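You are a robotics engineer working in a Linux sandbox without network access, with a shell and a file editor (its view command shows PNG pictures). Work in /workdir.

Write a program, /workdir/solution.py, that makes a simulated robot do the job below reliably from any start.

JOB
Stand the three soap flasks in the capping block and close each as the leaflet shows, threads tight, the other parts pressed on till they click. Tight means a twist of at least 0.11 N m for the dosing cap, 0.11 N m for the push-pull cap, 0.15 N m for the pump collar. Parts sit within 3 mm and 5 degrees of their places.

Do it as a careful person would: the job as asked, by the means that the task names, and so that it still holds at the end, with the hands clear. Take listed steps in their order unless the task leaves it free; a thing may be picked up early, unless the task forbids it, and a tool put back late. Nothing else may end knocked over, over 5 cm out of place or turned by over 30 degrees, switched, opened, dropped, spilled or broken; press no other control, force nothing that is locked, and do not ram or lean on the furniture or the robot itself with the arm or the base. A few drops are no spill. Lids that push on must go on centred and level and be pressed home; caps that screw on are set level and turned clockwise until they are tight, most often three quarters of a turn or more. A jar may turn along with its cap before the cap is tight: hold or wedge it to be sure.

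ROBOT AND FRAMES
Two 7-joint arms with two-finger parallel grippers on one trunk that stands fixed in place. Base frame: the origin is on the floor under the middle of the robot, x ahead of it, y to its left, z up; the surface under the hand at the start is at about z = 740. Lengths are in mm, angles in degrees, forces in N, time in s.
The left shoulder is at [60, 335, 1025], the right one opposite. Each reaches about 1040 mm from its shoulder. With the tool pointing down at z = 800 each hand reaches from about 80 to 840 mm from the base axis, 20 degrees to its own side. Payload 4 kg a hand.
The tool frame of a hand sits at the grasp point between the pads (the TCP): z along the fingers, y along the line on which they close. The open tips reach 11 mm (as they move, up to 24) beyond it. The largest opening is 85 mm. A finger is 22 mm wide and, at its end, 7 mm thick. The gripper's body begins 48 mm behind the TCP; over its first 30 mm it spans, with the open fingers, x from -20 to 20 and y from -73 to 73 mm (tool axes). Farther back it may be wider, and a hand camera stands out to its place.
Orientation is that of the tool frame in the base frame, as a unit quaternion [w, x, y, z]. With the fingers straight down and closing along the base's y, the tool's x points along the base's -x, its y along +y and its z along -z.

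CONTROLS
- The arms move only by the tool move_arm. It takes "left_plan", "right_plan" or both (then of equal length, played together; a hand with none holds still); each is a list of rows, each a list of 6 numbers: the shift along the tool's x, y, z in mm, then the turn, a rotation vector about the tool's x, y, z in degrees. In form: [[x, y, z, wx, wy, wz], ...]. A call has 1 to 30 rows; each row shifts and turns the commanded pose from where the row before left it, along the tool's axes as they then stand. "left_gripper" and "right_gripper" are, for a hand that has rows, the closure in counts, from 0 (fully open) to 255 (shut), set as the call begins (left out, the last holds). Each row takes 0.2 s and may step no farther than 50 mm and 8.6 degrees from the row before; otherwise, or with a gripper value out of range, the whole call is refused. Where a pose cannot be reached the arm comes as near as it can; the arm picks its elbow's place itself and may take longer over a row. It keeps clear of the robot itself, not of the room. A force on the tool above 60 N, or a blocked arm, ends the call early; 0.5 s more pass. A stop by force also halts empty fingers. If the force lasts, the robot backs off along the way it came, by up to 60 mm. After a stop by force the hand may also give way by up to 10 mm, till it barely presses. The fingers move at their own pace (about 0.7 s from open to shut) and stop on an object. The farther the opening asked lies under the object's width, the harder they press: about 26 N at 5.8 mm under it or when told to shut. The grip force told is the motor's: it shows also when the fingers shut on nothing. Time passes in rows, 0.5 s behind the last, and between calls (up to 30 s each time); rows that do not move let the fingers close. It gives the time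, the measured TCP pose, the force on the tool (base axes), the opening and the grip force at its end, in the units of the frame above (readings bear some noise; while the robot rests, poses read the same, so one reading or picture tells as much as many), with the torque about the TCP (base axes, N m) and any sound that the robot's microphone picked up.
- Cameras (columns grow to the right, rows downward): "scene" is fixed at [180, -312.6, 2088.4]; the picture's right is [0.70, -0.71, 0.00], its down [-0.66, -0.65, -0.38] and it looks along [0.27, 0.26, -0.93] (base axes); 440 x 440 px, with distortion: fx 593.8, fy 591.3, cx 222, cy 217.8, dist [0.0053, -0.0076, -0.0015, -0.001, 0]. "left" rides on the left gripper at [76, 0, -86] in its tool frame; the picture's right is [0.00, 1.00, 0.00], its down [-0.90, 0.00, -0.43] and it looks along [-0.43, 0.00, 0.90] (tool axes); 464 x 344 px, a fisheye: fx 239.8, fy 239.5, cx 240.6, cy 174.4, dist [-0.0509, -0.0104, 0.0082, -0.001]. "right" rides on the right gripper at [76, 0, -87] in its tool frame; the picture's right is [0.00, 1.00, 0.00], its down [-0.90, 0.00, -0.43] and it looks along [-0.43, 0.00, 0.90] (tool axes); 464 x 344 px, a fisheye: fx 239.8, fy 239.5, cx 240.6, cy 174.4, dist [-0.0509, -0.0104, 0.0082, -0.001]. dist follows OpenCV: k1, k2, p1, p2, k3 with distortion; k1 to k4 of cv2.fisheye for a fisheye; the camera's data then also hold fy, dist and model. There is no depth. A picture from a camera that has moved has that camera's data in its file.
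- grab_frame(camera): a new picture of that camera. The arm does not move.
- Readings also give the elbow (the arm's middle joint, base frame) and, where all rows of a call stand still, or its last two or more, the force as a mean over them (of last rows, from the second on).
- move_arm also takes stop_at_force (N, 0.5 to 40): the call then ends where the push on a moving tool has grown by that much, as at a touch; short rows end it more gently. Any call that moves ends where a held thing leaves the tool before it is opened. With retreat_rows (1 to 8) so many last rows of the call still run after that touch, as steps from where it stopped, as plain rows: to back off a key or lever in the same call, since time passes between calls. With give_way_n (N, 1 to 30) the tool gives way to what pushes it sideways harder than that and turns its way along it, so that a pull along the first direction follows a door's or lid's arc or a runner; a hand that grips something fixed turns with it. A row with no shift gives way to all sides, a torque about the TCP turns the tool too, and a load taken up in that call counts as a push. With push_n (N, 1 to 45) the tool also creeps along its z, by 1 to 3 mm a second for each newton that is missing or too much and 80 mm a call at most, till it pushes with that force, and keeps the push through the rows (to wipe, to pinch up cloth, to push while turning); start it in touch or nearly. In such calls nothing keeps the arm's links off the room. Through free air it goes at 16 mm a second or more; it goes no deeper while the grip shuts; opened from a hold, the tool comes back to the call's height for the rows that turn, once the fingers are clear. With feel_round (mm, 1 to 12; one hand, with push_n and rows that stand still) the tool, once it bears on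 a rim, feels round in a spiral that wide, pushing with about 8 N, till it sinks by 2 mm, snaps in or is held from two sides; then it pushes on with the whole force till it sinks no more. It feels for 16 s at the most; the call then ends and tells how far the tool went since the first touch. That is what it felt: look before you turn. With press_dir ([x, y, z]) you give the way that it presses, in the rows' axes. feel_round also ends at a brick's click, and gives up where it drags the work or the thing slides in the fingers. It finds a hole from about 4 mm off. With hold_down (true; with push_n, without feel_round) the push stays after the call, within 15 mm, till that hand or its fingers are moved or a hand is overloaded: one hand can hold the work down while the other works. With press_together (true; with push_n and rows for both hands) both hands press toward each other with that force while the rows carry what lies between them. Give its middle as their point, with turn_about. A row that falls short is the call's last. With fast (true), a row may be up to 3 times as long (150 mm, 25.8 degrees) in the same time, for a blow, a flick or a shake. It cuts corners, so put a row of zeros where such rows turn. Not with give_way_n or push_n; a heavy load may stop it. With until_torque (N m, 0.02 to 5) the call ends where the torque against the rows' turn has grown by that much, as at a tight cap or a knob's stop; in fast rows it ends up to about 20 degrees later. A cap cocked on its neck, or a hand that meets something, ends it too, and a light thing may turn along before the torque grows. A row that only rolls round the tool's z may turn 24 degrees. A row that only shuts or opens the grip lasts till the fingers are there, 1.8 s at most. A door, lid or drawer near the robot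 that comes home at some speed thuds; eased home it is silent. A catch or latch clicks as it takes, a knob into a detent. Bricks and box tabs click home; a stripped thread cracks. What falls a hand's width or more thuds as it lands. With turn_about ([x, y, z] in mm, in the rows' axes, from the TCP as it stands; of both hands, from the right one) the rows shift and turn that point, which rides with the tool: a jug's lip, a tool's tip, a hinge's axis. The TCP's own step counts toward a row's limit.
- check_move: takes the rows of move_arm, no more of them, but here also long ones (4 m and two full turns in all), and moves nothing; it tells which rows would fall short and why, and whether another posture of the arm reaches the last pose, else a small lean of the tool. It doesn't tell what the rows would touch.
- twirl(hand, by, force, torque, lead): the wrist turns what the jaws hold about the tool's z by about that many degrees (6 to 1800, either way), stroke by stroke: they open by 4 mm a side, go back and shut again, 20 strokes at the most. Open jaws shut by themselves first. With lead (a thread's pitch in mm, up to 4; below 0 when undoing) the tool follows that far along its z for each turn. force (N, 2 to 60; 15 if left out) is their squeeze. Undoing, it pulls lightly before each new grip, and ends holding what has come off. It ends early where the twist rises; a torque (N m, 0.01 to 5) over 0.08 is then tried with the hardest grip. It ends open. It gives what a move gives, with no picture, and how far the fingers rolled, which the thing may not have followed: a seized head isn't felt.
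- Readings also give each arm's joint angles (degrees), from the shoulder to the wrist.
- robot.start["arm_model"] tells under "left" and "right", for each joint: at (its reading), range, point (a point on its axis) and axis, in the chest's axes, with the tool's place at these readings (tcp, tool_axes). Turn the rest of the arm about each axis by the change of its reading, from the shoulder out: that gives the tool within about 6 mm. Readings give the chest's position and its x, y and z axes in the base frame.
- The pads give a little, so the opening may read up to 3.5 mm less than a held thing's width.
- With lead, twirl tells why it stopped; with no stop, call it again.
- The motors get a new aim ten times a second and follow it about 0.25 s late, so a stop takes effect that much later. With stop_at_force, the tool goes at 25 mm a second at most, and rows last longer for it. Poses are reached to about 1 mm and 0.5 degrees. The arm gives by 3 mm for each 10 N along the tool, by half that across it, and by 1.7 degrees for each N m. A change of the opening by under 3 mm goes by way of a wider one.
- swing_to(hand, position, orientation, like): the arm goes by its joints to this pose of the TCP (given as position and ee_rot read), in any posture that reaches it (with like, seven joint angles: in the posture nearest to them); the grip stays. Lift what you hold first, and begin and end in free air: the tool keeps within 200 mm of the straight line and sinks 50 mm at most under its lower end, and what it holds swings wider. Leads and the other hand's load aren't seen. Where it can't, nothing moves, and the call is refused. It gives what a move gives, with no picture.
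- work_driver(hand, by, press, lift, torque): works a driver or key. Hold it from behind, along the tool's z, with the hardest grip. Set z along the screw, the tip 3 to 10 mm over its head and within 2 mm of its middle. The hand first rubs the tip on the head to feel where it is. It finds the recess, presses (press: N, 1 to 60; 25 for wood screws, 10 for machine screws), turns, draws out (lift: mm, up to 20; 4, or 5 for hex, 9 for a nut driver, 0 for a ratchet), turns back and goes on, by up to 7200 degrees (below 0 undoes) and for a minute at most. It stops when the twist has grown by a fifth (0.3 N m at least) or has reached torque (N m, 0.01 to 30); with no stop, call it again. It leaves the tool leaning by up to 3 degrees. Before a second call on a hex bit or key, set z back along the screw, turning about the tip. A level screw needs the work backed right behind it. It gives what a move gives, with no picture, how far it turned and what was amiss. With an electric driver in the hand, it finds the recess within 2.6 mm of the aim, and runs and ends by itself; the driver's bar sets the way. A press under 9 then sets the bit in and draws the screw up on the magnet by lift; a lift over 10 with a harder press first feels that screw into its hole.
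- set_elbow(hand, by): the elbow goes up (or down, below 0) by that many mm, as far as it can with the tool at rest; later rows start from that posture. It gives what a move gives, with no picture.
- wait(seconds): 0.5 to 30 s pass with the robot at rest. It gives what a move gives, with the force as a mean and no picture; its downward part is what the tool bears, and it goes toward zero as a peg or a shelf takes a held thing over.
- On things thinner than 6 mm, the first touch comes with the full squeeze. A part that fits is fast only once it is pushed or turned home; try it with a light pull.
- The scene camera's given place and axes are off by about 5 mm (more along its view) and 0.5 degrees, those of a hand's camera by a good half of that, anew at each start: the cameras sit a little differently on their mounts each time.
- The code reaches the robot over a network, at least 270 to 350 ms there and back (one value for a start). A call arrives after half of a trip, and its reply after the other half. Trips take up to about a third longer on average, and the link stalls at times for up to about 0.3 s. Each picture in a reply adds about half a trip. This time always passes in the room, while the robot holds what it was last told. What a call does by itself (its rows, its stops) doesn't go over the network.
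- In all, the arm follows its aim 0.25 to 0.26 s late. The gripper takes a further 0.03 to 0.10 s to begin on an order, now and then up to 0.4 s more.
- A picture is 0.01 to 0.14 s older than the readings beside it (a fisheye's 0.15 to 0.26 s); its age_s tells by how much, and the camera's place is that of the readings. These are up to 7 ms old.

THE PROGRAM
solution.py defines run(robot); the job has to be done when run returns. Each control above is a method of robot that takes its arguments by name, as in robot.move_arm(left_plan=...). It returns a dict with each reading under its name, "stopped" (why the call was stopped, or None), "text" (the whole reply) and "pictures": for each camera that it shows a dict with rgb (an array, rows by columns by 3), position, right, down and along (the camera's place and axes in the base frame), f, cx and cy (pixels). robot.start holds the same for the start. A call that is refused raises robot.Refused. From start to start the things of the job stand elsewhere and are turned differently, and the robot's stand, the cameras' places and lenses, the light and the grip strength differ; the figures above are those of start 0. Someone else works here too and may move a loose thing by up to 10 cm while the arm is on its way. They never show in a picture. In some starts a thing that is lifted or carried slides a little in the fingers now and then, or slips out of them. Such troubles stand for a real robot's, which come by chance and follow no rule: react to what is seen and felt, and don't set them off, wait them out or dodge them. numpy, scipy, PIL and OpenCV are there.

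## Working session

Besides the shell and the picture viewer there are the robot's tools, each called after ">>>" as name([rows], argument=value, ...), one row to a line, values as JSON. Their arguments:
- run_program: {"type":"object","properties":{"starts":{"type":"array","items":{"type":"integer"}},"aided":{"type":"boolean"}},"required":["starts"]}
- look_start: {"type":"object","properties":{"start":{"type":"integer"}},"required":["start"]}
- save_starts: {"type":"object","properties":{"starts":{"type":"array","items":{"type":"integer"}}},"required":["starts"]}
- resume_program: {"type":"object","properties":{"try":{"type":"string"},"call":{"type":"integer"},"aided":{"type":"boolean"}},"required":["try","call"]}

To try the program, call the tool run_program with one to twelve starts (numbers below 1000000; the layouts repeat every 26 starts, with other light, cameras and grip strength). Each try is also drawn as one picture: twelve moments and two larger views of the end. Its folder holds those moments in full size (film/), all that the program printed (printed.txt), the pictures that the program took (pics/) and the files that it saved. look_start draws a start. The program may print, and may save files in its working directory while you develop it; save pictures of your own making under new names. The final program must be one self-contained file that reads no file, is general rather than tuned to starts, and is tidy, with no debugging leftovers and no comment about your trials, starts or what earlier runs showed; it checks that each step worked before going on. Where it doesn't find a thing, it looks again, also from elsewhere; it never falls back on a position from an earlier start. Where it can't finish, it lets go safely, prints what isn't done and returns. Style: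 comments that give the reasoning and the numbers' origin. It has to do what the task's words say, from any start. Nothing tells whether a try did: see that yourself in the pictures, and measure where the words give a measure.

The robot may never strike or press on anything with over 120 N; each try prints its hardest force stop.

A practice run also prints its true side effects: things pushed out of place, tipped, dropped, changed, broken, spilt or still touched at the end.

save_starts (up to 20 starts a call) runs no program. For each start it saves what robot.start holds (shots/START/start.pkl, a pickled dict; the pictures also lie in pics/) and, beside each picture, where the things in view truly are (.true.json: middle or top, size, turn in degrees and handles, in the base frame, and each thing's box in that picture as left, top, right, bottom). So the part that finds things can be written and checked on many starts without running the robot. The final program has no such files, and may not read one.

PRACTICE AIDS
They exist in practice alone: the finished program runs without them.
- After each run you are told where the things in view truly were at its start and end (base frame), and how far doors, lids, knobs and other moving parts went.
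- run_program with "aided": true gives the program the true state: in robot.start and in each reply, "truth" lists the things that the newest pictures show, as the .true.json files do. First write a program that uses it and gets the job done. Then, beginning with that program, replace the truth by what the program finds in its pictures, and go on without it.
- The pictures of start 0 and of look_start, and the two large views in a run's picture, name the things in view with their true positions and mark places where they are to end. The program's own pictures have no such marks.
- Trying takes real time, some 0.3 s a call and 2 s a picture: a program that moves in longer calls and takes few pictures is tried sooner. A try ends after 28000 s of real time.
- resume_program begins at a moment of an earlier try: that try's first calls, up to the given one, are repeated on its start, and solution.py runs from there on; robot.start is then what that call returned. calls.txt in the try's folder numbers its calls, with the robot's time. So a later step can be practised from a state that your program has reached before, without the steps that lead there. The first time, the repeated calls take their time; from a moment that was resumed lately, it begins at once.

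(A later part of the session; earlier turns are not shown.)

```bash
cd /workdir; cat src/f_plan.py
```

```text
# ---------------------------------------------------------------- planning

# Width between the pads, and the band of heights over the thing's base that has this width.
GRIPS = {'insert': (15.5, 11, 27), 'dosing cap': (36, 0, 38), 'push-pull cap': (30.5, 0, 17), 'nozzle': (18, 0, 17),
         'dust cover': (28, 0, 27), 'pump': (14, 87, 102), 'collar': (32.5, 0, 17), 'pump head': (26, 12, 24),
         **{name: (34, 56, 85) for name in FLASKS}}  # a flask gripped lower would meet the palm with its neck
LEANS = (0, 12, 24, 36, 46, 56, 72, 90, 108, 130)  # between the fingers and the thing's axis
LIFTS = {'pump': 100}  # its dip tube has to leave the holder
SAFE = 20  # clearance wanted on the way through the air


def spins(name):
    """The turns about its axis that leave a thing looking the same."""
    return (0, 180) if name in FLASKS else (0,) if name == 'pump head' else range(0, 360, 15)


def too_flat(fingers, thing):
    """Whether a hand with its fingers this way leans too far: beyond 58 degrees, its connector meets the bench."""
    return -fingers[2] < np.cos(np.radians(58 if thing.p[2] < TABLE + 100 else 75))


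def holds(thing):
    """The ways to grip the thing, as (turn about its axis, width, lower and upper end of the band)."""
    width, low, high = GRIPS[thing.name]
    if thing.name in FLASKS:
        return (0, width, low, high), (90, 52, low, high)
    if thing.name == 'pump head' and thing.tilt > 45:  # its spout is in the way at the disc, so by the stem
        return [(side, 14.6, 0, 14) for side in (73, 107, 253, 287)]
    if thing.name == 'pump head':  # the spout has to pass between the fingers
        return [(angle + end, width, low, high) for angle in (0, -25, 25, -50, 50) for end in (0, 180)]
    if thing.name == 'insert' and thing.tilt > 100:  # its spout is too near the bench, so by the flange
        return (0, 26, 3, 17),
    return (0, width, low, high),


def grasp(name, hold, lean, rests):
    """The thing in the tool frame, gripped so that the pads cover as much of the band as they can.

    rests: pairs of a pose of the thing and the height that the fingers have to stay over there.
    """
    side, width, low, high = hold
    R, reach = tool(side, lean), UP * tip_reach(width)
    out, height = (axis.ravel() for axis in np.mgrid[-26:26.1, low - 10:high + 12])
    tips = np.outer(out, yawed(side)[:, 0]) + np.outer(height, UP)
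    fingers = (np.vstack([corners(*box) for box in finger_boxes(width)]) - reach) @ R.T
    allowed = np.ones(len(tips), bool)
    for thing, floor in rests:
        allowed &= thing.at(tips)[:, 2] + (fingers @ thing.R[2]).min() >= floor
    if low > 10:  # a flange lies under the band
        allowed &= height + (corners((-11, 0, -14), (11, 0, 0)) @ R[2]).min() >= low + 1.5
    if name == 'pump head':
        # The spout, and the rim of the disc if that is not what is gripped, are 3 mm thick about these lines.
        lines = np.vstack([np.linspace([10, 0, 19.5], [32, 0, 19.5], 8)] + [rings((19.5, 9.5))] * (low == 0))
        lines = (lines - tips[:, None]) @ R + reach
        allowed &= np.min([box_distance(lines, *box).min(1) for box in finger_boxes(width)], 0) > 4
    band = (np.outer(np.arange(low + 0.5, high), UP) - tips[:, None]) @ R
    covered = (np.abs(band[..., 0]) < 10) & (band[..., 2] < 0) & (band[..., 2] > -36)
    length = covered.sum(1)
    off_middle = np.abs(np.sum(band[..., 0] * covered, 1)) / np.maximum(length, 1)
    score = np.where(allowed & (length >= 4), np.minimum(length, 26) - 0.3 * off_middle + 0.02 * height, 0)
    best = np.argmax(score)
    if score[best] <= 0:
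        return None, 0
    return Thing(name, reach - tips[best] @ R, R.T), length[best]


def headroom(held, thing):
    """How far the hand has to rise from its grasp till the fingertips are 25 mm over the thing."""
    p, R = hand_for(held, thing)
    return thing.top + 25 - (p[2] + 23 * R[2, 2] - 11 * abs(R[2, 0]))


class Choice:
    """A posture for gripping a thing, with the opening that there is room for and the posture above it."""

    def __init__(self, cost, thing, posture, above, opening):
        self.cost, self.thing, self.posture, self.above, self.opening = cost, thing, posture, above, opening


class Plan:
    def __init__(self, cost, arm, held, width, pick, place):
        self.cost, self.arm, self.held, self.width, self.pick, self.place = cost, arm, held, width, pick, place


class Planner:
    def __init__(self, scene, arms):
        self.scene, self.arms = scene, arms

    def posture(self, arm, p, R):
        # Each arm leaves the far side of the bench to the other, which is parked there.
        posture = arm.posture_for(p, R, SIDE_WALL + arm.side * self.scene['block'].p[1])
        if posture and arm.side * (p[1] - MIDDLE) > -250 and np.hypot(*(posture.wrist - self.other(arm).park)[:2]) > 200:
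            return posture
        return None

    def other(self, arm):
        return self.arms[arm is self.arms[0]]

    def room(self, posture, opening, skip=(), held=None):
        return self.scene.gap(*posture.spheres(opening, held), skip)

    def finger_room(self, posture, *openings):
        """The least room that the empty hand has while it goes from one opening to another."""
        return min(self.room(posture, opening) for opening in np.linspace(*openings, 4))

    def strain(self, arm, posture, roll):
        """Cost of a posture: a stretched arm, a twisted or back-bent wrist, the last joint's roll to it, and mishaps there."""
        stretch, q = np.linalg.norm(posture.wrist - arm.shoulder) - 660, posture.q
        mishaps = sum(np.abs(q - shunned).max() < 20 for shunned in arm.shunned)
        return 0.08 * max(stretch, 0) + 0.02 * abs(q[4]) + 3 * (q[5] < 0) + 0.015 * abs(q[6] - roll) + 6 * mishaps

    def choose(self, arm, held, width, options, roll, lift):
        """The best way to have the hand on the thing in one of its poses, given as (cost, thing).

        With a width of 0 the fingers stay shut.
        """
        reachable = []
        for cost, thing in options:
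            p, R = hand_for(held, thing)
            if too_flat(R[:, 2], thing) or abs(R[2, 1]) > 0.28:  # one finger may be lower than the other by 16 degrees
                continue
            posture = self.posture(arm, p, R)
            above = posture and self.posture(arm, p + UP * max(headroom(held, thing), lift), R)
            if above and abs(above.q[6] - posture.q[6]) < 90:
                reachable.append((cost + self.strain(arm, above, roll) + 15 * abs(R[2, 1]), thing, posture, above))
        best = None
        for cost, thing, posture, above in sorted(reachable, key=lambda option: option[0]):
            if best and cost >= best.cost:
                break
            for gap, extra in ((7, 0), (3.5, 4), (2, 10)) if width else ((0, 0),):  # gap between each pad and the thing
                room = self.room(posture, width + 2 * gap, [thing.name])
                total = cost + extra + 2 * max(8 - room, 0)
                if room > 1 and (not best or total < best.cost):
                    best = Choice(total, thing, posture, above, width + 2 * gap)
        return best

    def transfer(self, thing, goals, lift, rock=0):
        """The best grasp that takes the thing to one of the goals, given as (cost, thing), or None.

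        rock: by how much the pads may be askew to the thing, which they then tip as they close.
        """
        name, best = thing.name, None
        level = 0 if thing.tilt < 3 or len(spins(name)) < 3 else heading(thing.R[2])  # makes the closing line level
        starts = [(0, thing.moved(R=thing.R @ yawed(level + spin))) for spin in spins(name)]
        if rock:
            starts = [(0, start.nudged(np.r_[0, 0, 0, start.R[:, 0] * angle])) for _, start in starts for angle in (rock, -rock)]
        for lean, sign, hold, higher in product(LEANS, (1, -1), holds(thing), (0, 7)):
            side, width = hold[:2]
            slant = max(abs(goals[0][1].tilt - lean), abs(thing.tilt - lean))
            cost = 0.2 * slant + 2 * (sign < 0) + higher + 0.05 * abs(wrap(2 * side))
            if (best and cost >= best.cost) or (lean == 0 and sign < 0):
                continue
            # The start and the goal in which the hand points down most steeply set the depth of the grasp.
            along = tool(side, sign * lean)[:, 2]
            start, goal = (min(options, key=lambda option: option[1].R[2] @ along)[1] for options in (starts, goals))
            if too_flat(start.R @ along, start) or too_flat(goal.R @ along, goal):
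                continue
            margin = 3.5 if thing.tilt < 3 else 2
            # On its seat, the pump head stands 13 mm over the collar.
            base = goal.bottom - 13 * (name == 'pump head' and goal.bottom > TABLE + 50)
            held, length = grasp(name, hold, sign * lean, [(start, thing.bottom + margin + higher), (goal, base + margin)])
            if held is None:
                continue
            cost += 0.5 * max(12 - length, 0)
            for arm in self.arms:
                pick = self.choose(arm, held, width, starts, arm.q[6], LIFTS.get(name, 0))
                place = pick and self.choose(arm, held, width, goals, pick.posture.q[6], lift)
                if place:
                    total = cost + pick.cost + place.cost + 2 * arm.parked
                    if not best or total < best.cost:
                        best = Plan(total, arm, held, width, pick, place)
        return best

    def to_seat(self, thing):
        """The plan that takes the thing straight to its seat. One that lies or leans is stood up first, if that can be done."""
        seat = self.scene.seat(thing.name)
        if thing.tilt < 4 or thing.name in ('pump', 'pump head'):
            goals = [(0, seat.moved(R=seat.R @ yawed(spin))) for spin in spins(thing.name)]
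            if thing.name == 'pump head' and thing.tilt > 4:  # it may go on askew and be turned there
                goals = [(0.05 * abs(spin), seat.moved(R=seat.R @ yawed(spin))) for spin in range(-180, 180, 20)]
            return self.transfer(thing, goals, self.scene.entry(thing.name) + 30)
        return None

    def aside(self, thing):
        """The plan that stands the thing in a free place, or else lays it there so that it can be stood up."""
        stand, lie = self.stand_goals(thing), self.lie_goals(thing)
        if thing.name == 'pump':
            return self.transfer(thing, lie, 30) if thing.tilt > 30 else None
        if thing.tilt < 30:
            return self.transfer(thing, stand, 30) or self.transfer(thing, stand, 30, rock=14)
        if 100 < thing.tilt < 135:
            # The hand cannot turn it all the way, but from 20 degrees off, half of what would topple it, it rights itself.
            stand = [(cost, goal.moved(R=goal.R @ turn([0, off, 0])).resting(TABLE)) for cost, goal in stand for off in (20, -20)]
        return self.transfer(thing, stand, 30) or self.transfer(thing, lie, 30)

    def touch(self, thing, off_middle=np.zeros(3)):
        """The plan that sets the shut fingertips on the thing's top."""
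        plans = []
        top = thing.middle + off_middle + UP * (thing.shape.girth if 45 < thing.tilt < 135 else thing.shape.height / 2)
        poses = [(0, Thing(thing.name, top - UP * thing.shape.height, yawed(yaw))) for yaw in range(0, 360, 15)]
        for lean, arm in product((0, 12, -12, 24, -24, 36, 46), self.arms):
            R = tool(0, lean)
            edge = np.array([-11 * np.sign(round(R[2, 0], 3)), 0, tip_reach(0)])  # the tips' lowest edge
            held = Thing(thing.name, edge - thing.shape.height * R[2], R.T)
            choice = self.choose(arm, held, 0, poses, arm.q[6], 0)
            if choice:
                plans.append(Plan(choice.cost + 0.3 * abs(lean) + 4 * arm.parked, arm, held, 0, choice, None))
        if not plans:
            raise Impasse(f'there is no room to touch the {thing.name}')
        return min(plans, key=lambda plan: plan.cost)

    def way_out(self, thing):
        """The shift over its floor, 40 mm at most, that gives the fingers the most room on two sides of the thing."""
        others, floor, width = self.scene.screens(thing), self.scene.floor(thing.middle), 2 * thing.shape.girth + 6
        body = thing.at(thing.shape.points[::3])
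        body[:, 2] = np.maximum(body[:, 2], floor + 5)
        fingers = np.vstack([surface(*box, 11) for box in finger_boxes(width)]) - UP * tip_reach(width)
        hands = np.array([fingers @ (self.scene['block'].R @ tool(yaw)).T for yaw in range(0, 180, 15)])
        hands += np.r_[thing.middle[:2], floor + 4]

        def distance(X):
            return np.min([other.distance(X) for other in others] + [self.scene.wall_distance(X)], 0)

        options, least = [], min(distance(body).min(), 1) - 0.5
        for angle in range(0, 360, 15):
            for length in range(2, 41):
                shift = yawed(angle) @ [length, 0, 0]
                if distance(body + shift).min() < least or self.scene.floor(thing.middle + 1.2 * shift) != floor:
                    break
                # Beyond 700 mm from a shoulder, the arm can no longer lean the hand as it likes.
                far = min(np.hypot(*(thing.middle + shift - arm.shoulder)[:2]) for arm in self.arms) - 700
                options.append((0.1 * length + 0.3 * max(far, 0) - min(distance(hands + shift).min(1).max(), 10), shift))
        if not options:
            raise Impasse(f'the {thing.name} is stuck where it cannot be gripped')
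        return min(options, key=lambda option: option[0])[1]

    def hemmed_in(self):
        """Rehearse the steps; returns the first part near the block that would be hard to grip when its turn comes."""
        future = Planner(self.scene.copy(), self.arms)
        for name in ORDER:
            if name in self.scene.mounted:
                continue
            if name in PARTS and self.scene['block'].distance(self.scene[name].middle) < 120:
                plan = future.to_seat(self.scene[name])
                if not plan or plan.pick.cost + 0.2 * angle_between(plan.pick.posture.R[:, 2], -UP) > 14:
                    return name
            future.scene.things[name] = future.scene.seat(name)
            future.scene.mounted.append(name)
        return None

    def arcs(self, arm, held, width, cap):
        """Turns of the hand about the cap's axis, 8 degrees apart and clockwise, each with the number that may follow."""
        postures, stack = [], self.scene.stack(cap)
        for i in range(45):
            p, R = hand_for(held, cap.moved(R=yawed(-8 * i) @ cap.R))
            posture = self.posture(arm, p + UP * headroom(held, cap), R) and self.posture(arm, p, R)
            postures.append(posture if posture and self.room(posture, width + 12, stack) > 4 else None)
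        counts = []
        for first in range(45):
            run = list(takewhile(bool, postures[first:] + postures[:first]))
            steps = [abs(b.q[6] - a.q[6]) < 40 for a, b in zip(run, run[1:])]  # the last joint cannot pass its end
            counts.append(len(list(takewhile(bool, steps))))
        return postures, counts

    def strokes(self, cap):
        """The arm, the grasp and the first posture for the longest strokes on a cap, and their rows."""
        width, options = GRIPS[cap.name][0], []
        for lean, arm in product((0, 12, 24, 36), self.arms):
            held, _ = grasp(cap.name, (0, *GRIPS[cap.name]), lean, [(cap, cap.p[2] + 3.5)])
            postures, counts = self.arcs(arm, held, width, cap)
            first = int(np.argmax(counts))
            rows = min(counts[first] - 3, 24)  # three rows are kept back for the last tightening
            if rows >= 3:
                first = (first + (counts[first] - 3 - rows) // 2) % 45
                options.append((100 / rows + 0.15 * lean + 2 * arm.parked, arm, held, postures[first], rows))
        if not options:
            raise Impasse(f'there is no room to turn the {cap.name}')
        return min(options, key=lambda option: option[0])[1:]

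    def free_spots(self, thing, count=3):
        """Places on the bench within easy reach of both arms, with room for the fingers all round."""
        grid = np.array([[x, y, TABLE + 8] for x in range(400, 561, 20) for y in range(-140, 221, 20)], float)
        room = np.min([other.distance(grid) for other in self.scene.others(thing.name)], 0)
        need = 45 + thing.shape.height / 2
        cost = np.maximum(need - room, 0) + 0.03 * np.linalg.norm(grid - thing.p, axis=1) + 0.04 * np.abs(grid[:, 0] - 470)
        spots = []
        for _ in range(count):
            best = np.argmin(cost)
            spots.append((0.3 * cost[best], np.r_[grid[best, :2], TABLE]))
            cost[np.linalg.norm(grid - grid[best], axis=1) < 70] = np.inf
        return spots

    def stand_goals(self, thing):
        if thing.name == 'pump':  # it stands only in its holder
            return [(0, thing.moved(self.scene['tube'].p + 3 * UP, yawed(yaw))) for yaw in range(0, 360, 20)]
        # A pump head is best stood with its spout to the robot, as it is to end.
        return [(cost + 0.05 * abs(yaw - 180) * (thing.name == 'pump head'), thing.moved(p, yawed(yaw)))
                for cost, p in self.free_spots(thing) for yaw in range(0, 360, 20)]

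    def lie_goals(self, thing):
        """Lying with its top to the robot, from where a hand that leans back can stand it up."""
        attitudes = LYING[thing.name]
        if thing.name != 'pump head':  # laid level, it tips on to its resting side by itself
            attitudes = sorted({(90, roll + end) for _, roll in attitudes for end in (0, 180)})
        poses = [(cost + 0.1 * abs(yaw - 180), p, yawed(yaw) @ turn([0, tilt, 0]) @ yawed(roll))
                 for cost, p in self.free_spots(thing) for yaw in range(140, 221, 20) for tilt, roll in attitudes]
        return [(cost, thing.moved(p - R[:, 2] * thing.shape.height / 2, R).resting(TABLE)) for cost, p, R in poses]

    def viewpoint(self, target, direction, distance):
        """An arm and a posture that see the target from about this direction, above the fingers in the picture."""
        options = []
        for arm, yaw, lean in product(self.arms, range(0, 360, 15), (-40, -25, -10, 5, 25, 45)):
            R = tool(yaw, lean)
            sight = R @ unit(np.array([-0.2, 0, 1]))
            posture = self.posture(arm, target - distance * sight - R @ CAMERA, R)
            if posture:
                cost = 0.4 * angle_between(-sight, direction) + self.strain(arm, posture, arm.q[6]) + 6 * arm.parked
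                options.append((cost, arm, posture, sight))
        for _, arm, posture, sight in sorted(options, key=lambda option: option[0]):
            line = target - np.outer(np.arange(35, distance, 8), sight)
            screens = [thing for thing in self.scene.others() if thing.distance(target) > 10]
            if self.finger_room(posture, 0, 85) > SAFE and all(thing.distance(line).min() > 0 for thing in screens):
                return arm, posture
        raise Trouble('there is no place to look from')

    def swing_room(self, arm, start, end):
        """By how much a swing between two sets of joint angles keeps the clearance that it should."""
        count = int(np.max(np.abs(end - start) * [3, 3, 2, 2, 1.5, 1.5, 0.7]) / 6) + 2  # steps of about 20 mm
        postures = [arm.posture_at(q) for q in np.linspace(start, end, count)]
        skip = [arm.held.name] if arm.held else []
        rooms = [self.room(posture, arm.opening, skip, arm.held) for posture in postures]
        if arm.held and arm.held.name in FLASKS:  # an open flask must not tip on the way
            tilts = [angle_between(posture.R @ arm.held.R[:, 2], UP) for posture in postures]
            if max(tilts) > max(tilts[0], tilts[-1]) + 15:
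                return -5
        # Close to its ends a swing cannot have more room than they have.
        steps = np.arange(count)
        return np.min(rooms - np.minimum(SAFE, np.minimum(rooms[0] + 2 * steps, rooms[-1] + 2 * steps[::-1]) - 2))

    def raised(self, arm, p, R, height):
        """The pose lifted to that height, and drawn towards the shoulder as far as the arm needs."""
        inward = unit((arm.shoulder - p) * [1, 1, 0])
        postures = (self.posture(arm, np.r_[p[:2], height] + back * inward, R) for back in (0, 25, 50, 100, 150))
        return next(filter(None, postures), None) if height > p[2] + 10 else None

    def route(self, arm, goal):
        """Postures that lead to the goal clear of everything: as low as may be, so that nothing can fall far."""
        known = {}

        def room(start, end):
            if (start, end) not in known:
                known[start, end] = self.swing_room(arm, arm.exact(start) if start else arm.q, arm.exact(end))
            return known[start, end]

        def routes():
            yield [goal]
            for height in range(860, 1150, 40):
                up, over = self.raised(arm, arm.p, arm.R, height), self.raised(arm, goal.p, goal.R, height)
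                yield from ([*vias, goal] for vias in ([up], [over], [up, over]) if all(vias))
            # Where a wall is in the way of the wrist's turn, the hand turns over the middle of the bench. The
            # shoulder alone lifts it at both ends, since the wrist might flip on the way straight up.
            for lift, y in product((12, 24), (150, 0)):
                up, over = (arm.posture_at(q - lift * np.eye(7)[1]) for q in (arm.q, arm.exact(goal)))
                turns = [self.posture(arm, np.array([500, MIDDLE + y * arm.side, 1020]), R) for R in (arm.R, goal.R)]
                for vias in (turns[:1], turns[1:], turns):
                    yield [up, *filter(None, vias), over, goal]

        best = -12, None  # a route with less than half of the wanted clearance will not do
        for route in routes():
            least = 0
            for start, end in zip([None] + route, route):
                least = min(least, room(start, end))
                if least <= best[0]:
                    break
            if least >= 0:
                return route
            best = max(best, (least, route), key=lambda option: option[0])
        if best[1] is None:
            raise Trouble('there is no clear way for the arm')
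        return best[1]
```

```bash
cd /workdir; sed -n 1,280p src/g_job.py
```

```text
# ---------------------------------------------------------------- the job

PRESSED = ('insert', 'nozzle', 'dust cover', 'pump head')
TIGHT = {'dosing cap': 0.11, 'push-pull cap': 0.11, 'collar': 0.15}  # from the task
LEAD = 4.0  # pitch of the threads
FLASK_WEIGHT = 1.6  # as the wrist feels it; a part weighs next to nothing
PLAY = 5.5  # a flask turns along by this much, to the walls of its pocket; turning back as far centres it again
# Sideways offsets to try in turn where a thing meets a rim; a part goes on from about 2 mm off.
PROBES = [np.zeros(3)] + [yawed(a) @ [r, 0, 0] for r, first in ((1.6, 0), (3.0, 45)) for a in range(first, 360, 90)]
# Poses as (TCP, yaw, lean) from which the cameras see the whole bench from all sides, above the leaflet's top.
SURVEY = {'left': [((560, 250, 1050), 0, -15), ((640, 200, 1060), 90, 0), ((620, 280, 1070), 180, 0), ((630, 290, 1060), 270, 0)],
          'right': [((570, -290, 1050), 0, -12), ((660, -230, 1060), 270, 0), ((620, -130, 1070), 180, 0), ((630, -130, 1060), 90, 0)]}
ELSEWHERE = ((0, 0), (-110, 70), (10, -110))  # shifts of those poses, ahead and outward, for a further look
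PATIENCE = 10  # mishaps in one step after which the job is given up


class Job:
    def __init__(self, robot):
        self.arms = [Arm(robot, 'left'), Arm(robot, 'right')]
        self.scene = Scene()
        self.planner = Planner(self.scene, self.arms)
        self.done = []  # names of the steps that are finished and checked
        self.handled = None  # name of the thing that a hand last reached for
        self.heading_for = None  # the arm that last set out for a posture, and that posture
        self.unsure = []  # names of the things that need a closer look
        self.missed = {}  # name -> the place where a hand last did not see the thing
        self.turned = 0.0  # how far the cap that is being screwed on has been turned

    # ---- moving

    def reach(self, arm, p, R):
        posture = self.planner.posture(arm, p, R)
        if posture is None:
            raise Trouble('a place is out of reach')
        return posture

    def park_posture(self, arm):
        postures = (arm.posture_for(arm.park, tool(yaw)) for yaw in range(0, 360, 15))
        return min(filter(None, postures), key=lambda posture: abs(posture.q[6] - arm.q[6]))

    def park(self, arm):
        if not arm.parked:
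            for via in self.planner.route(arm, self.park_posture(arm)):
                arm.swing(via)
            arm.parked = True

    def travel(self, arm, posture, opening=None):
        """Take the hand to the posture, with the other one out of the way. An empty hand may be given an opening."""
        self.park(self.planner.other(arm))
        if opening is not None and abs(arm.opening - opening) > 1.5:
            for _ in range(4):
                if self.planner.finger_room(arm.posture_at(arm.q), arm.opening, opening) > 8:
                    break
                arm.rise(30)
            arm.set_opening(opening)
        self.heading_for = arm, posture
        for via in self.planner.route(arm, posture):
            arm.swing(via)

    # ---- looking

    def overview(self, ahead, outward):
        """Pictures of the whole bench by both hands."""
        views = []
        for arm in self.arms:
            postures = [arm.posture_for(np.add(p, [ahead, outward * arm.side, 0.0]), tool(yaw, lean))
                        for p, yaw, lean in SURVEY[arm.name]]
            arm.set_opening(85)
            own = []
            for posture in sorted(filter(None, postures), key=lambda posture: -posture.q[6] * np.sign(arm.q[6])):
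                arm.swing(posture)
                own.append(arm.look())
            arm.swing(self.park_posture(arm))
            arm.parked = True
            if not self.scene.things:
                balance(arm.camera, own)
            views += own
        return views

    def survey(self):
        """Find everything, from more places if anything is missing."""
        for arm in self.arms:
            arm.rise(max(1050 - arm.p[2], 1))
        views = []
        for shift in ELSEWHERE:
            views += self.overview(*shift)
            self.scene.survey(views)
            missing = [thing.name for thing in self.scene.others('leaflet', *ON_BOARD) if thing.match < FOUND]
            if not missing:
                break
        else:
            raise Impasse(f'nowhere to be seen: {", ".join(missing)}')
        self.unsure = [name for name in ORDER if self.scene.doubtful(self.scene[name])]

    def search(self):
        """Look over the bench again after something was not as expected."""
        for arm in self.arms:
            self.park(arm)
        views = []
        for shift in ELSEWHERE:
            views += self.overview(*shift)
            moved = self.scene.refresh(views, self.handled)
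            for name in moved:
                thing = self.scene[name]
                # A cup that has been dropped may stand on its head, which only a close look tells.
                if thing.match > 0.15 and (name in CUPS or self.scene.doubtful(thing) or self.scene.over_seat(name)):
                    self.examine(name)
            missing = [name for name in moved if self.scene[name].match < FOUND]
            if not missing:
                return
        raise Impasse(f'nowhere to be seen: {", ".join(missing)}')

    def close_ups(self, thing, directions):
        views = []
        for direction in directions:
            arm, posture = self.planner.viewpoint(thing.middle, direction, 180 + thing.shape.height)
            self.travel(arm, posture, 85)
            views.append(arm.look())
        return views

    def examine(self, name):
        """Look at a thing from above and from three sides; if it lies, two of them are its ends."""
        thing = self.scene[name]
        first = heading(thing.R[:, 2]) if 45 < thing.tilt < 135 else 90
        sides = sorted((first, first + 180, first + 90 * np.sign(wrap(first))), key=lambda angle: angle % 360)
        self.scene.refine(name, self.close_ups(thing, [yawed(angle) @ [1, 0, 0.8] for angle in sides] + [UP]))

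    # ---- picking and placing

    def sight(self, plan):
        """Bring the hand over the thing and look. Returns its pose, turned about its axis as the plan has it."""
        arm, pick, name = plan.arm, plan.pick, plan.held.name
        self.handled = name
        self.travel(arm, pick.above, pick.opening)
        view = arm.look()
        was, now = self.scene[name], self.scene.track(name, [view])
        for thing in self.scene.vanished(view) + [was] * (now is None):
            # A thing that a search has found again where it was missed merely does not show from here.
            if np.linalg.norm(thing.middle - self.missed.get(thing.name, 0)) > 4:
                self.missed[thing.name] = thing.middle
                raise Trouble(f'the {thing.name} is not where it was')
        now = now or was
        # One view is less exact than a survey, but more exact than the place where a hand let go.
        trust = 0.8 if name in self.scene.set_down else 0.4
        return pick.thing.nudged(trust * np.r_[now.middle - was.middle, turn_vector(now.R @ was.R.T)])

    def take_hold(self, arm, held, width, thing):
        """From above, go down round the thing and grip it."""
        p, R = hand_for(held, thing)
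        clear = headroom(held, thing)
        arm.swing(self.reach(arm, p + UP * (clear - 15), R))
        if arm.slide(p, step=4, stop_at_force=5):
            arm.rise(clear)
            raise Trouble(f'the fingers met something on the way down to the {thing.name}')
        self.grip(arm, held, width)

    def pick(self, plan):
        thing = self.sight(plan)
        self.take_hold(plan.arm, plan.held, plan.width, thing)
        if self.caught(plan.arm):
            plan.arm.clicked = True
            raise Trouble(f'the {thing.name} holds fast on its flask')
        plan.arm.rise(max(headroom(plan.held, thing), LIFTS.get(thing.name, 0)))

    def grip(self, arm, held, width):
        off = (arm.aim[0] - arm.p) @ arm.R * [1, 0, 1]  # the pads centre it between them, but not along them
        arm.set_opening(0)
        if abs(arm.opening - width) > 3.5:  # the pads give by that much at most, says the task
            reading = arm.opening
            arm.release(max(width, reading) + 8)
            arm.rise(60)
            raise Trouble(f'the fingers closed to {reading:.0f} mm, which is not the {held.name}')
        arm.held = held.moved(held.p + off)

    def caught(self, arm):
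        """Lift a part that is over its seat a little. If the flask comes along, set both back and tell so.

        A cap catches the thread as soon as it is set on, and one that has slid in the fingers does so unnoticed.
        """
        name = arm.held.name
        if name in FLASKS or np.hypot(*(arm.load().middle - self.scene.seat(name).middle)[:2]) > 15:
            return False
        arm.rise(8)
        if arm.weigh() < FLASK_WEIGHT / 2:
            return False
        arm.bear_down(16, 4)
        flask, _, rest, _ = SEATS[name]
        arm.felt_at(self.scene[flask].p[2] + rest)
        return True

    def let_go(self, arm, opening):
        held, thing = arm.held, arm.load()
        self.scene[thing.name] = thing
        arm.release(opening)
        if thing.name == 'pump head':  # its disc may overhang the fingers
            arm.slide(arm.aim[0] - 20 * arm.R[:, 2])
        arm.rise(headroom(held, thing))

    def set_down(self, arm, place, caution=0):
        """Put the held thing on the bench, or the pump into its holder, by touch; with caution, from that much higher."""
        thing = place.thing
        height = 30 + (LIFTS.get(thing.name, 0) if thing.tilt < 30 else 0)
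        p, R = hand_for(arm.held, thing)
        self.travel(arm, self.reach(arm, p + UP * (height + caution), R))
        if caution and arm.slide(p + UP * height, step=4, stop_at_force=5):
            raise Impasse(f'something is in the way under the {thing.name}')
        if not arm.bear_down(height + 12, 4):  # it has slid less far than was assumed
            arm.bear_down(thing.top - thing.bottom, 4)
        arm.felt_at(thing.p[2])
        self.let_go(arm, place.opening)
        self.scene[thing.name] = thing
        self.scene.set_down.add(thing.name)

    def put_down(self, arm):
        """After a mishap, set what the hand holds on a free place, as it is gripped."""
        load, planner = arm.load(), self.planner
        # Where the fingers would be too near the bench, the thing has to drop the last few millimetres.
        for drop, goals in product((0, 8), (planner.stand_goals(load), planner.lie_goals(load))):
            goals = [(cost, goal.moved(goal.p + drop * UP)) for cost, goal in goals]
            place = planner.choose(arm, arm.held, max(arm.opening, GRIPS[load.name][0]), goals, arm.q[6], 90)
            if place:
                return self.set_down(arm, place, caution=60)
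        raise Trouble(f'there is no place to set the {load.name} down')

    def put_aside(self, name):
        """Take the thing to a free place, standing if that can be done. Tells False if it cannot be gripped."""
        plan, tilt = self.planner.aside(self.scene[name]), self.scene[name].tilt
        if plan:
            self.pick(plan)
            self.set_down(plan.arm, plan.place)
            if tilt > 4:  # it was turned in the air, so it may have toppled
                self.examine(name)
        return bool(plan)

    def fingertips_on(self, thing, depth, off_middle=np.zeros(3)):
        """Touch the thing's top, which may lie lower by that depth, with the shut fingers. Returns the arm and the height felt."""
        plan = self.planner.touch(thing, off_middle)
        arm, touch = plan.arm, plan.pick.posture
        self.travel(arm, plan.pick.above, 0)
        arm.swing(self.reach(arm, touch.p + UP * 14, touch.R))
        if not arm.bear_down(22 + depth, 3):
            arm.rise(35)
            raise Trouble(f'the fingertips do not feel the {thing.name}')
        return arm, plan.pick.thing.top + arm.p[2] - touch.p[2]

    def drag(self, name):
        """Draw a thing that cannot be gripped to where it has more room."""
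        thing = self.scene[name]
        shift, self.handled = self.planner.way_out(thing), name
        arm, _ = self.fingertips_on(thing, 0, unit(shift) * 0.3 * thing.shape.girth)
        arm.slide(arm.aim[0] + shift, step=1.5, push_n=5, press_dir=(-UP @ arm.aim[1]).tolist())
        arm.aim = arm.p, arm.R
        arm.rise(45)
        self.scene[name] = thing.moved(thing.p + shift)
        self.examine(name)

    def make_room(self, name):
        """Change something so that the thing, or its seat, can be got at."""
        thing, seat = self.scene[name], self.scene.seat(name)
        # A thing that stands free already gains nothing by being moved, so then its seat is what is hemmed in.
        free = thing.tilt < 4 and any(np.linalg.norm(p - thing.p) < 15 for _, p in self.planner.free_spots(thing))
        if not free and self.put_aside(name):
            return
        spot = (seat if free else thing).middle
        for other in sorted(self.scene.loose(), key=lambda other: other.distance(spot)):
            if other.name != name and other.distance(spot) < (120 if other.name in FLASKS else 50) and self.put_aside(other.name):
                return
        self.drag(name)

    def fetch(self, name):
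        """Get the thing into a hand, in a grasp that suits its seat; it is set down and gripped anew as needed."""
        for _ in range(8):
            plan = self.planner.to_seat(self.scene[name])
            if plan:
                self.pick(plan)
                return plan
            self.make_room(name)
        raise Impasse(f'the {name} could not be gripped as it has to be')
```

```bash
cd /workdir; sed -n 281,560p src/g_job.py
```

```text
    def clear_block(self):
        """Parts that the flasks would hem in, once they stand in the block, are moved away while there is room."""
        for _ in range(10):
            name = self.planner.hemmed_in()
            if name is None:
                return
            self.make_room(name)

    def set_on(self, arm, seat):
        """Lower the held thing on to its seat by touch, trying a little to each side where it meets a rim."""
        name, entry = seat.name, self.scene.entry(seat.name)
        miss, rest = (entry, 0) if name in FLASKS else np.subtract(SEATS[name][1:3], SEATS[name][3])
        p, R = hand_for(arm.held, seat)
        self.travel(arm, self.reach(arm, p + UP * (entry + 30), R))
        # A flask can slide far before the fingers lose it; its bottom then arrives that much earlier.
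        hover, inside = (entry + 25, entry - 5) if name in FLASKS else (entry + SAG, (miss + rest) / 2)

        def height():
            return arm.p[2] - p[2]

        for probe in PROBES:
            arm.swing(self.reach(arm, p + probe + UP * hover, R))
            # A light touch does not tip the thing in the fingers. At each stop the hand gives way sideways,
            # so going on from there follows a lead-in. Nozzle and head rest too near their miss for a touch to tell.
            for _ in range(5 if miss - rest > 5 else 0):
                before = height()
                arm.bear_down(before - rest + 8, 6 if name in FLASKS else 4)
                if arm.clicked or height() < rest + 3 or height() > before - 1:
                    break
            if name in PRESSED and not arm.clicked and (height() < inside or miss - rest <= 5):
                # The fingers hold about 15 N along the pads; the arm gives by 12 mm under that.
                arm.bear_down(height() + 12, 14)
            if arm.clicked or height() < min(inside, miss - 5.5) or self.caught(arm):
                return
            arm.rise(hover - height())
        raise Trouble(f'the {name} would not go on')

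    def press_home(self, name):
        """Press a part that sits on its seat with the fingertips, which can push harder than they can hold."""
        seat, (_, miss, rest, home) = self.scene.seat(name), SEATS[name]
        part = self.scene[name] = Thing(name, seat.p + UP * (miss - home), yawed(heading(self.scene[name].R[:, 0])))
        arm, top = self.fingertips_on(part, miss - home)
        spot, level = arm.p, top - seat.top < rest - home + 6
        # The arm gives by up to 1 mm for each newton, partly sideways, so each stage takes back the last one's drift.
        for _ in range(12 if level else 0):
            if arm.slide(arm.aim[0] + (spot - arm.p) * [1, 1, 0] - UP * 4, step=2.5) or arm.clicked or arm.force[2] > 36:
                break
        arm.slide(spot + UP * 25)
        if level and not arm.clicked:  # it may have been home already; if it is not, it stands 3 mm proud or more
            arm, top = self.fingertips_on(part, miss - home)
            arm.rise(25)
            arm.clicked = abs(top - seat.top) < 1.5
        if not arm.clicked:
            raise Trouble(f'the {name} does not click')
        return arm

    # ---- turning

    def twist(self, arm, angle, step, still=0, **options):
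        """Turn the held thing clockwise about its axis, following a thread down; returns the angle turned."""
        axis, (p, R), before = arm.load().p, arm.aim, arm.R
        angles = np.linspace(0, angle, int(np.ceil(abs(angle) / step)) + 1)[1:]
        poses = [(axis + yawed(-a) @ (p - axis) - UP * LEAD * a / 360, yawed(-a) @ R) for a in angles]
        arm.follow(poses + poses[-1:] * still, **options)
        return angle / 2 + float(wrap(heading(before[:, 1]) - heading(arm.R[:, 1]) - angle / 2))

    def resistance(self, arm):
        """The torque that the held thing puts up against a clockwise turn about its axis."""
        return arm.torque[2] + np.cross(arm.p - arm.load().p, arm.force)[2] / 1000

    def tighten(self, arm, name):
        """Turn on in small steps with the torque read at rest. Tells whether it rose well over the limit."""
        torques = [0, 0]
        for _ in range(10):
            self.turned += self.twist(arm, 2, 1, still=2)
            torques.append(self.resistance(arm))
            if torques[-1] > 2 * TIGHT[name] or min(torques[-3:]) > 1.25 * TIGHT[name]:
                return True
        return False

    def regrip(self, last, cap, arm, held, start):
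        """Grip the cap at the start of a stroke. `last` is the arm that has just let go of it, if any."""
        width, p_start = GRIPS[cap.name][0], cap.p - start.R @ held.p
        if arm is last and abs(arm.R[2, 2] - start.R[2, 2]) < 0.01:
            back = (heading(start.R[:, 1]) - heading(arm.R[:, 1]) + 20) % 360 - 20
            (p, R), angles = arm.aim, np.linspace(0, back, int(abs(back) / 8) + 2)[1:]
            arm.follow([(cap.p + yawed(a) @ (p - cap.p), yawed(a) @ R) for a in angles])
            arm.swing(self.reach(arm, p_start, start.R))
            self.grip(arm, held, width)
        else:
            if last:
                last.rise(headroom(held, cap))
            self.travel(arm, self.reach(arm, p_start + UP * headroom(held, cap), start.R), width + 12)
            self.take_hold(arm, held, width, cap.moved(R=start.R @ held.R))

    def screw(self, arm, name):
        """Screw the cap down, stroke by stroke. `arm` is the one that holds it on its thread, if any."""
        width, home = GRIPS[name][0], self.scene.seat(name).p[2]
        rest = home + SEATS[name][2] - SEATS[name][3]
        rows = min(self.planner.arcs(arm, arm.held, width, arm.load())[1][0] - 3, 24) if arm else 0
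        strokes = None
        while self.turned < 800:  # the threads are one and a half turns long
            if rows > 0:
                before = self.turned
                self.turned += self.twist(arm, 8 * rows, 8, until_torque=0.15)
                if arm.stopped and self.tighten(arm, name):
                    self.twist(arm, -PLAY, 2, still=1)
                    if self.turned < 270:  # the task's three quarters of a turn
                        self.turned += self.twist(arm, before - self.turned - 15, 8)
                        if self.turned < 0:  # turned back off the thread, so it lifts off
                            self.scene.mounted.remove(name)
                        raise Trouble(f'the {name} binds before it is down')
                    return self.let_go(arm, width + 12)
            cap = arm.load() if arm else self.scene[name]
            cap = self.scene[name] = Thing(name, np.r_[cap.p[:2], max(rest - LEAD * self.turned / 360, home)])
            if arm:
                arm.release(width + 12)
            strokes = strokes or self.planner.strokes(cap)
            self.regrip(arm, cap, *strokes[:3])
            arm, rows = strokes[0], strokes[3]
        self.scene.mounted.remove(name)  # it has missed the thread, so it lifts off
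        raise Trouble(f'the {name} does not get tight')

    def aim_spout(self, arm):
        """Turn the pump head, which is free on its stem, till its spout points as the leaflet shows."""
        name = 'pump head'
        for _ in range(4):
            head = self.confirm(arm, name)
            error = float(wrap(heading(head.R[:, 0]) - heading(self.scene.seat(name).R[:, 0])))
            if abs(error) < 2.5:  # half of what the task allows
                return
            head = self.scene[name] = self.scene[name].moved(R=head.R)
            angle, play = np.clip(error, -60, 60), PLAY * np.sign(error)
            plan = self.planner.transfer(head, [(0, head.nudged(np.r_[0, 0, 0, 0, 0, -angle - play]))], 0)
            if plan is None:
                break
            arm = plan.arm
            self.travel(arm, plan.pick.above, plan.pick.opening)
            self.take_hold(arm, plan.held, plan.width, head)
            self.twist(arm, angle + play, 3)
            self.twist(arm, -play, 2, still=1)
            self.let_go(arm, plan.pick.opening)
        raise Trouble('the spout does not point the right way')

    # ---- the steps

    def confirm(self, arm, name):
        """The thing as it is seen on its seat, from where the hand is or else from above and from the front."""
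        for close in (False, True) if arm else (True,):
            thing = self.scene[name]
            views = self.close_ups(thing, [UP, yawed(180) @ [1, 0, 1]]) if close else [arm.look()]
            self.scene[name] = self.scene.aimed(views, thing)
            seen = self.scene.track(name, views)
            if seen:
                return seen
        self.scene.mounted.remove(name)
        raise Trouble(f'the {name} is not seen on its seat')

    @property
    def clicked(self):
        return any(arm.clicked for arm in self.arms)

    def begin_anew(self):
        self.turned = 0.0
        for arm in self.arms:
            arm.clicked = False

    def mount(self, name):
        """One step of the leaflet. After a mishap it goes on from whatever state the thing is in."""
        arm, scene = None, self.scene
        if name not in scene.mounted:
            if not scene.on_seat(name):
                self.begin_anew()
                if name in FLASKS:
                    self.clear_block()
                plan = self.fetch(name)
                arm = plan.arm
                self.set_on(arm, plan.place.thing)
            scene.mounted.append(name)
        if name in TIGHT:
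            self.screw(arm, name)
        elif arm:
            self.let_go(arm, plan.place.opening)
        if name in PRESSED and not self.clicked:
            arm = self.press_home(name)
        scene[name] = scene[name].moved(np.r_[scene[name].p[:2], scene.seat(name).p[2]])
        if name == 'pump head':
            self.aim_spout(arm)
        elif name not in TIGHT:  # for a cap, the torque and the number of turns are the proof
            self.confirm(arm, name)

    def free_hands(self):
        """Take the hands up out of whatever they are at, and empty them."""
        for arm in self.arms:
            if arm.held and (arm.clicked or arm.held.name in self.scene.mounted or self.caught(arm)):
                self.let_go(arm, arm.opening + 12)
            elif arm.held:
                arm.rise(max(self.scene.top_under(arm.load()) - arm.load().bottom, 0) + SAG + 5)
                self.put_down(arm)
            elif not arm.parked and arm.p[2] < 950:  # higher than that it is clear of the closed flasks
                arm.rise(30)

    def recover(self, name):
        if self.heading_for:
            arm, posture = self.heading_for
            arm.shunned.append(posture.q)
        self.free_hands()
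        if name in self.scene.mounted:
            self.examine(name)
            part = self.scene[name]
            # A part that sits askew or has not clicked is taken off, to be set on afresh.
            if part.match < SEEN or part.tilt > 4 or (name in PRESSED and not self.clicked):
                self.scene.mounted.remove(name)
                if part.match > SEEN and self.put_aside(name):
                    return
        self.search()

    def step(self, name):
        """Mount the thing, and after each mishap put things right and try again. Tells whether it is done."""
        self.begin_anew()
        patience = PATIENCE
        while patience > 0:
            try:
                if patience < PATIENCE:
                    self.recover(name)
                while self.unsure:
                    self.examine(self.unsure.pop())
                self.mount(name)
                return True
            except Trouble as trouble:
                print(f'{name}: {trouble}')
                patience -= trouble.weight
        return False

    def do(self):
        self.survey()
        for name in takewhile(self.step, ORDER):
            self.done.append(name)

    def withdraw(self):
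        """Leave nothing in the fingers and take the hands clear."""
        try:
            self.free_hands()
        except Trouble:
            for arm in self.arms:
                if arm.held:  # lower it on to whatever is under it
                    arm.bear_down(arm.load().bottom - TABLE + 10, 4)
                    self.let_go(arm, arm.opening + 12)
        if self.scene.things:  # before that, the hands are still up where they look from
            for arm in self.arms:
                self.park(arm)


def run(robot):
    job = Job(robot)
    for stage in (job.do, job.withdraw):
        try:
            stage()
        except (Trouble, robot.Refused) as trouble:
            print(trouble)
    undone = [name for name in ORDER if name not in job.done]
    print(f'Not done: {", ".join(undone)}.' if undone else 'The three flasks stand in the block and are closed.')
```

```bash
cd /workdir; cat dev/ov.sh dev/tr.sh dev/x9.py dev/looks.py; dev/ov.sh 036 7 60 170
```

```text
#!/bin/bash
# ov.sh run start from to
grep -E "PICK|PRINT|LOOK sight|LOOK close" /workdir/runs/$1_start$2/trace.txt | awk -v a=$3 -v b=$4 '$1>=a && $1<=b' | sed 's/  */ /g; s/true-belief/tb/; s/tool \[[^]]*\]//; s/held \[.*//' | awk '/LOOK close/{k=$5$6$7$8$9$10; if(k==last) next; last=k} {print}' | cut -c1-170
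#!/bin/bash
# tr.sh run start from to
awk -v a=$3 -v b=$4 '$1+0>=a && $1+0<=b' /workdir/runs/$1_start$2/trace.txt | sed 's/stopped in row \([0-9]*\) ([a-z]* hand): /STOP\1 /; s/the force on the tool changed.*/force/; s/  */ /g; s/, / /g; s/true-belief/tb/' | cut -c1-${5:-170}


# ======== experiment: random drops on the way
_travel1 = Job.travel
D['drops'] = 3
def _travel(job, arm, posture, opening=None):
    if 'rng' not in D: D['rng'] = np.random.default_rng(int(1e3 * arm.camera.focal[0]) + SEED)
    rng = D['rng']
    if arm.held and D['drops'] and rng.random() < 0.27:
        D['drops'] -= 1
        job.park(job.planner.other(arm)); job.heading_for = arm, posture
        route = job.planner.route(arm, posture)
        for via in route[:-1]: arm.swing(via)
        arm.swing(arm.posture_at(arm.q + rng.uniform(.35, 1) * (arm.exact(route[-1]) - arm.q)))
        print('DROP', arm.held.name, arm.load().p)
        held, arm.held = arm.held, None; arm.set_opening(arm.opening + 6); arm.held = held; arm.set_opening(0)
        raise Trouble('not dropped')
    return _travel1(job, arm, posture, opening)
Job.travel = _travel
SEED = 1
import os;os.environ['OMP_NUM_THREADS']=os.environ['OPENBLAS_NUM_THREADS']='1'
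from vis import *
import glob
cv2.setNumThreads(1)
def looks(run,s,tags=None):
    L=pickle.load(open(f'/workdir/runs/{run}_start{s}/looks.pkl','rb'));cams={}
    last={l['arm']:l for l in L}
    for l in L:
        if tags and l['tag'] not in tags: continue
        pic=dict(l['pic']);pic['rgb']=cv2.imdecode(pic['rgb'],1)
        if l['arm'] not in cams:
            c=cams[l['arm']]=Camera(pic);c.mount=last[l['arm']]['mount'];c.cast=last[l['arm']]['cast']
        l['view']=View(cams[l['arm']],pic,l['p'],l['R'],l['opening']);l['s']=s
        S=Scene();S.mounted=l['mounted'];S.pockets=l['pockets']
        for k,(p,R,m) in l['scene'].items(): S.things[k]=Thing(k,p,R);S[k].match=m
        l['S']=S
        yield l
def starts(run): return sorted(int(f.split('start')[1].split('/')[0]) for f in glob.glob(f'/workdir/runs/{run}_start*/looks.pkl'))
def examined(run,s):
    "groups of close-ups on one thing"
    grp=[]
    for l in looks(run,s):
        if l['tag']=='close_ups':
            v=l['view'];sight=v.hand_R@unit(np.array([-0.2,0,1]))
            l['name']=min(ORDER,key=lambda n:angle_between(l['S'][n].middle-v.given_p,sight)+.1*abs(np.linalg.norm(l['S'][n].middle-v.given_p)-180-SHAPES[n].height))
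            if grp and not(np.allclose(grp[0]['S'][grp[0]['name']].p,l['S'][l['name']].p) and len(grp)<4): yield grp;grp=[]
            grp.append(l)
        elif grp: yield grp;grp=[]
    if grp: yield grp
66 t212 LOOK close_ups blue flask tb [ 27.4 32.7 -43. ]  tilt 90 yaw -37.0 foot 740.0
72 t227 PICK blue flask left lean 44/46 cost 28 open 66 from [816.3 324.2 756.8] tilt 90 to [460. -60. 740.] 
75 t238 LOOK sight blue flask tb [4. 5.8 0.2]  tilt 90 yaw -37.0 foot 740.0
82 t257 PRINT DROP blue flask [462.1 -63.9 786.2]
84 t260 PRINT blue flask: the blue flask slid so far that the fingers hold it by another part
113 t353 LOOK close_ups blue flask tb [ 1.1 -2.9 0. ]  tilt 180 yaw 0.0 foot 740.0
120 t379 PICK blue flask left lean 0/0 cost 6 open 48 from [460.5 -57.5 740. ] tilt 0 to [661.1 83.7 748. ] 
124 t391 LOOK sight blue flask tb [-0.5 -0.5 0. ]  tilt 180 yaw 0.0 foot 740.0
124 t391 PRINT blue flask: the blue flask is not where it was
148 t466 LOOK close_ups blue flask tb [ 1.3 -2.9 0. ]  tilt 180 yaw 0.0 foot 740.0
155 t492 PICK blue flask left lean 0/0 cost 8 open 48 from [460.7 -57.7 740. ] tilt 0 to [661.1 83.7 748. ] 
159 t509 LOOK sight blue flask tb [-0.7 -0.3 0. ]  tilt 180 yaw 0.0 foot 740.0
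```

```bash
cd /workdir; dev/tr.sh 036 7 72 90 230; cat dev/v3.py; cd dev; python v3.py 036:7:"blue flask":105:125
```

```text
72 t227 LOOK close_ups blue flask tb [ 27.4 32.7 -43. ] tool [20.1 -3.5 57. ] tilt 90 yaw -37.0 foot 740.0
72 t227 == MOUNT blue flask
72 t227 PICK blue flask left lean 44/46 cost 28 open 66 from [816.3 324.2 756.8] tilt 90 to [460. -60. 740.] held [52.3 -0. 61.6]
73 t235 . mo l set_opening<travel 1 [682.1 177.0 981.2] e [-0.3 -0.1 -0.2] F [0.6 -0.7 0.0] Tz -0.02 w 65.8 0.1 
74 t238 . sw l travel<sight 0 [766.3 261.5 822.3] e [ 0. 0.3 -0.4] F [-0.5 -0.8 -0.2] Tz 0.02 w 65.8 0.1 
75 t238 LOOK sight blue flask tb [4. 5.8 0.2] tool [ 5.2 -0.4 4.7] tilt 90 yaw -37.0 foot 740.0
75 t238 TRACK blue flask match 0.48 False
76 t239 . sw l take_hold<pick 0 [767.2 261.7 808.2] e [-0.2 -0. 0.5] F [-1.1 0.2 -0.5] Tz -0.02 w 65.8 0.0 
77 t242 . mo l take_hold<pick 11 [767.4 262.0 765.2] e [0. 0.3 0.5] F [0.1 -0.5 0.3] Tz 0.01 w 65.8 0.1 
78 t244 . mo l set_opening<grip 1 [767.4 261.7 765.2] e [ 0. -0. 0.5] F [0.2 -0.3 0.5] Tz -0.03 w 52.0 22.8 
79 t246 . mo l rise<pick 3 [767.7 261.9 823.1] e [0.3 0.2 0.4] F [-0.6 -0.6 -1.5] Tz -0.01 w 52.0 23.1 
80 t250 . sw l set_down<put_aside 0 [767.8 261.6 1060.4] e [ 0.1 -0.3 0.4] F [0.1 0.3 -2.7] Tz 0.01 w 52.0 22.5 
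81 t255 . sw l set_down<put_aside 0 [465.3 -53.7 1060.3] e [-0.1 -0.2 0.3] F [0.0 0.0 -1.8] Tz -0.01 w 52.0 22.3 
82 t257 . sw l set_down<put_aside 0 [467.6 -56.7 866.3] e [-0.4 -0.7 -0.8] F [-0.6 0.4 -1.9] Tz 0.03 w 52.0 22.9 
82 t257 PRINT DROP blue flask [462.1 -63.9 786.2]
83 t258 . mo l set_opening<set_down 1 [468.0 -56.4 867.1] e [-0. -0.4 -0. ] F [0.3 -0.9 -0.6] Tz 0.04 w 57.8 0.1 
84 t260 . mo l set_opening<set_down 1 [468.0 -55.9 866.8] e [-0. 0.1 -0.3] F [0.2 0.4 -0.8] Tz 0.01 w 52.1 23.2 
84 t260 PRINT blue flask: the blue flask slid so far that the fingers hold it by another part
85 t261 . mo l rise<free_hands 2 [468.0 -55.6 888.5] e [-0. 0.4 0.6] F [0.1 0.2 -1.9] Tz -0.01 w 52.1 22.9 
86 t264 . sw l travel<set_down 0 [460.8 -50.7 961.0] e [0.6 1.1 0.5] F [0.3 1.6 -0.7] Tz -0.01 w 52.1 23.1 
87 t268 . mo l set_down<put_down 16 [459.8 -51.8 899.8] e [-0.4 -0. -0.7] F [0.0 0.6 -2.0] Tz -0.03 w 52.1 22.7 
88 t273 . mo l bear_down<set_down 22 [460.4 -50.9 867.3] e [0.2 0.9 8.8] F [-0.2 -0.5 0.1] Tz 0.01 w 52.1 22.6 STOP20 force
89 t274 . mo l set_opening<release 1 [460.4 -50.9 867.3] e [0. 0. 0.] F [0.0 -0.2 0.2] Tz -0.06 w 67.2 0.1 
90 t276 . mo l rise<let_go 3 [460.2 -50.9 908.9] e [-0.2 0. -0. ] F [0.0 -0.5 0.6] Tz -0.02 w 67.2 0.1 
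"v3.py run start name [n0 n1]: close-ups of a thing, one row per examine"
from looks import *
ims=[]
for spec in sys.argv[1:]:
    run,s,name,n0,n1=(spec.split(':')+['0','9999'])[:5]
    for l in looks(run,int(s),['close_ups']):
        if not int(n0)<=l['n']<=int(n1): continue
        v=l['view'];t=l['S'][name]
        sight=v.hand_R@unit(np.array([-0.2,0,1]))
        if angle_between(t.middle-v.given_p,sight)>3: continue
        tr=l['truth'].get(name,{})
        ims.append(show.label(crop(v,t,n=130,draw=False),f"{s} {l['n']} t{tr.get('tilt')}"))
show.save(ims,8)
```

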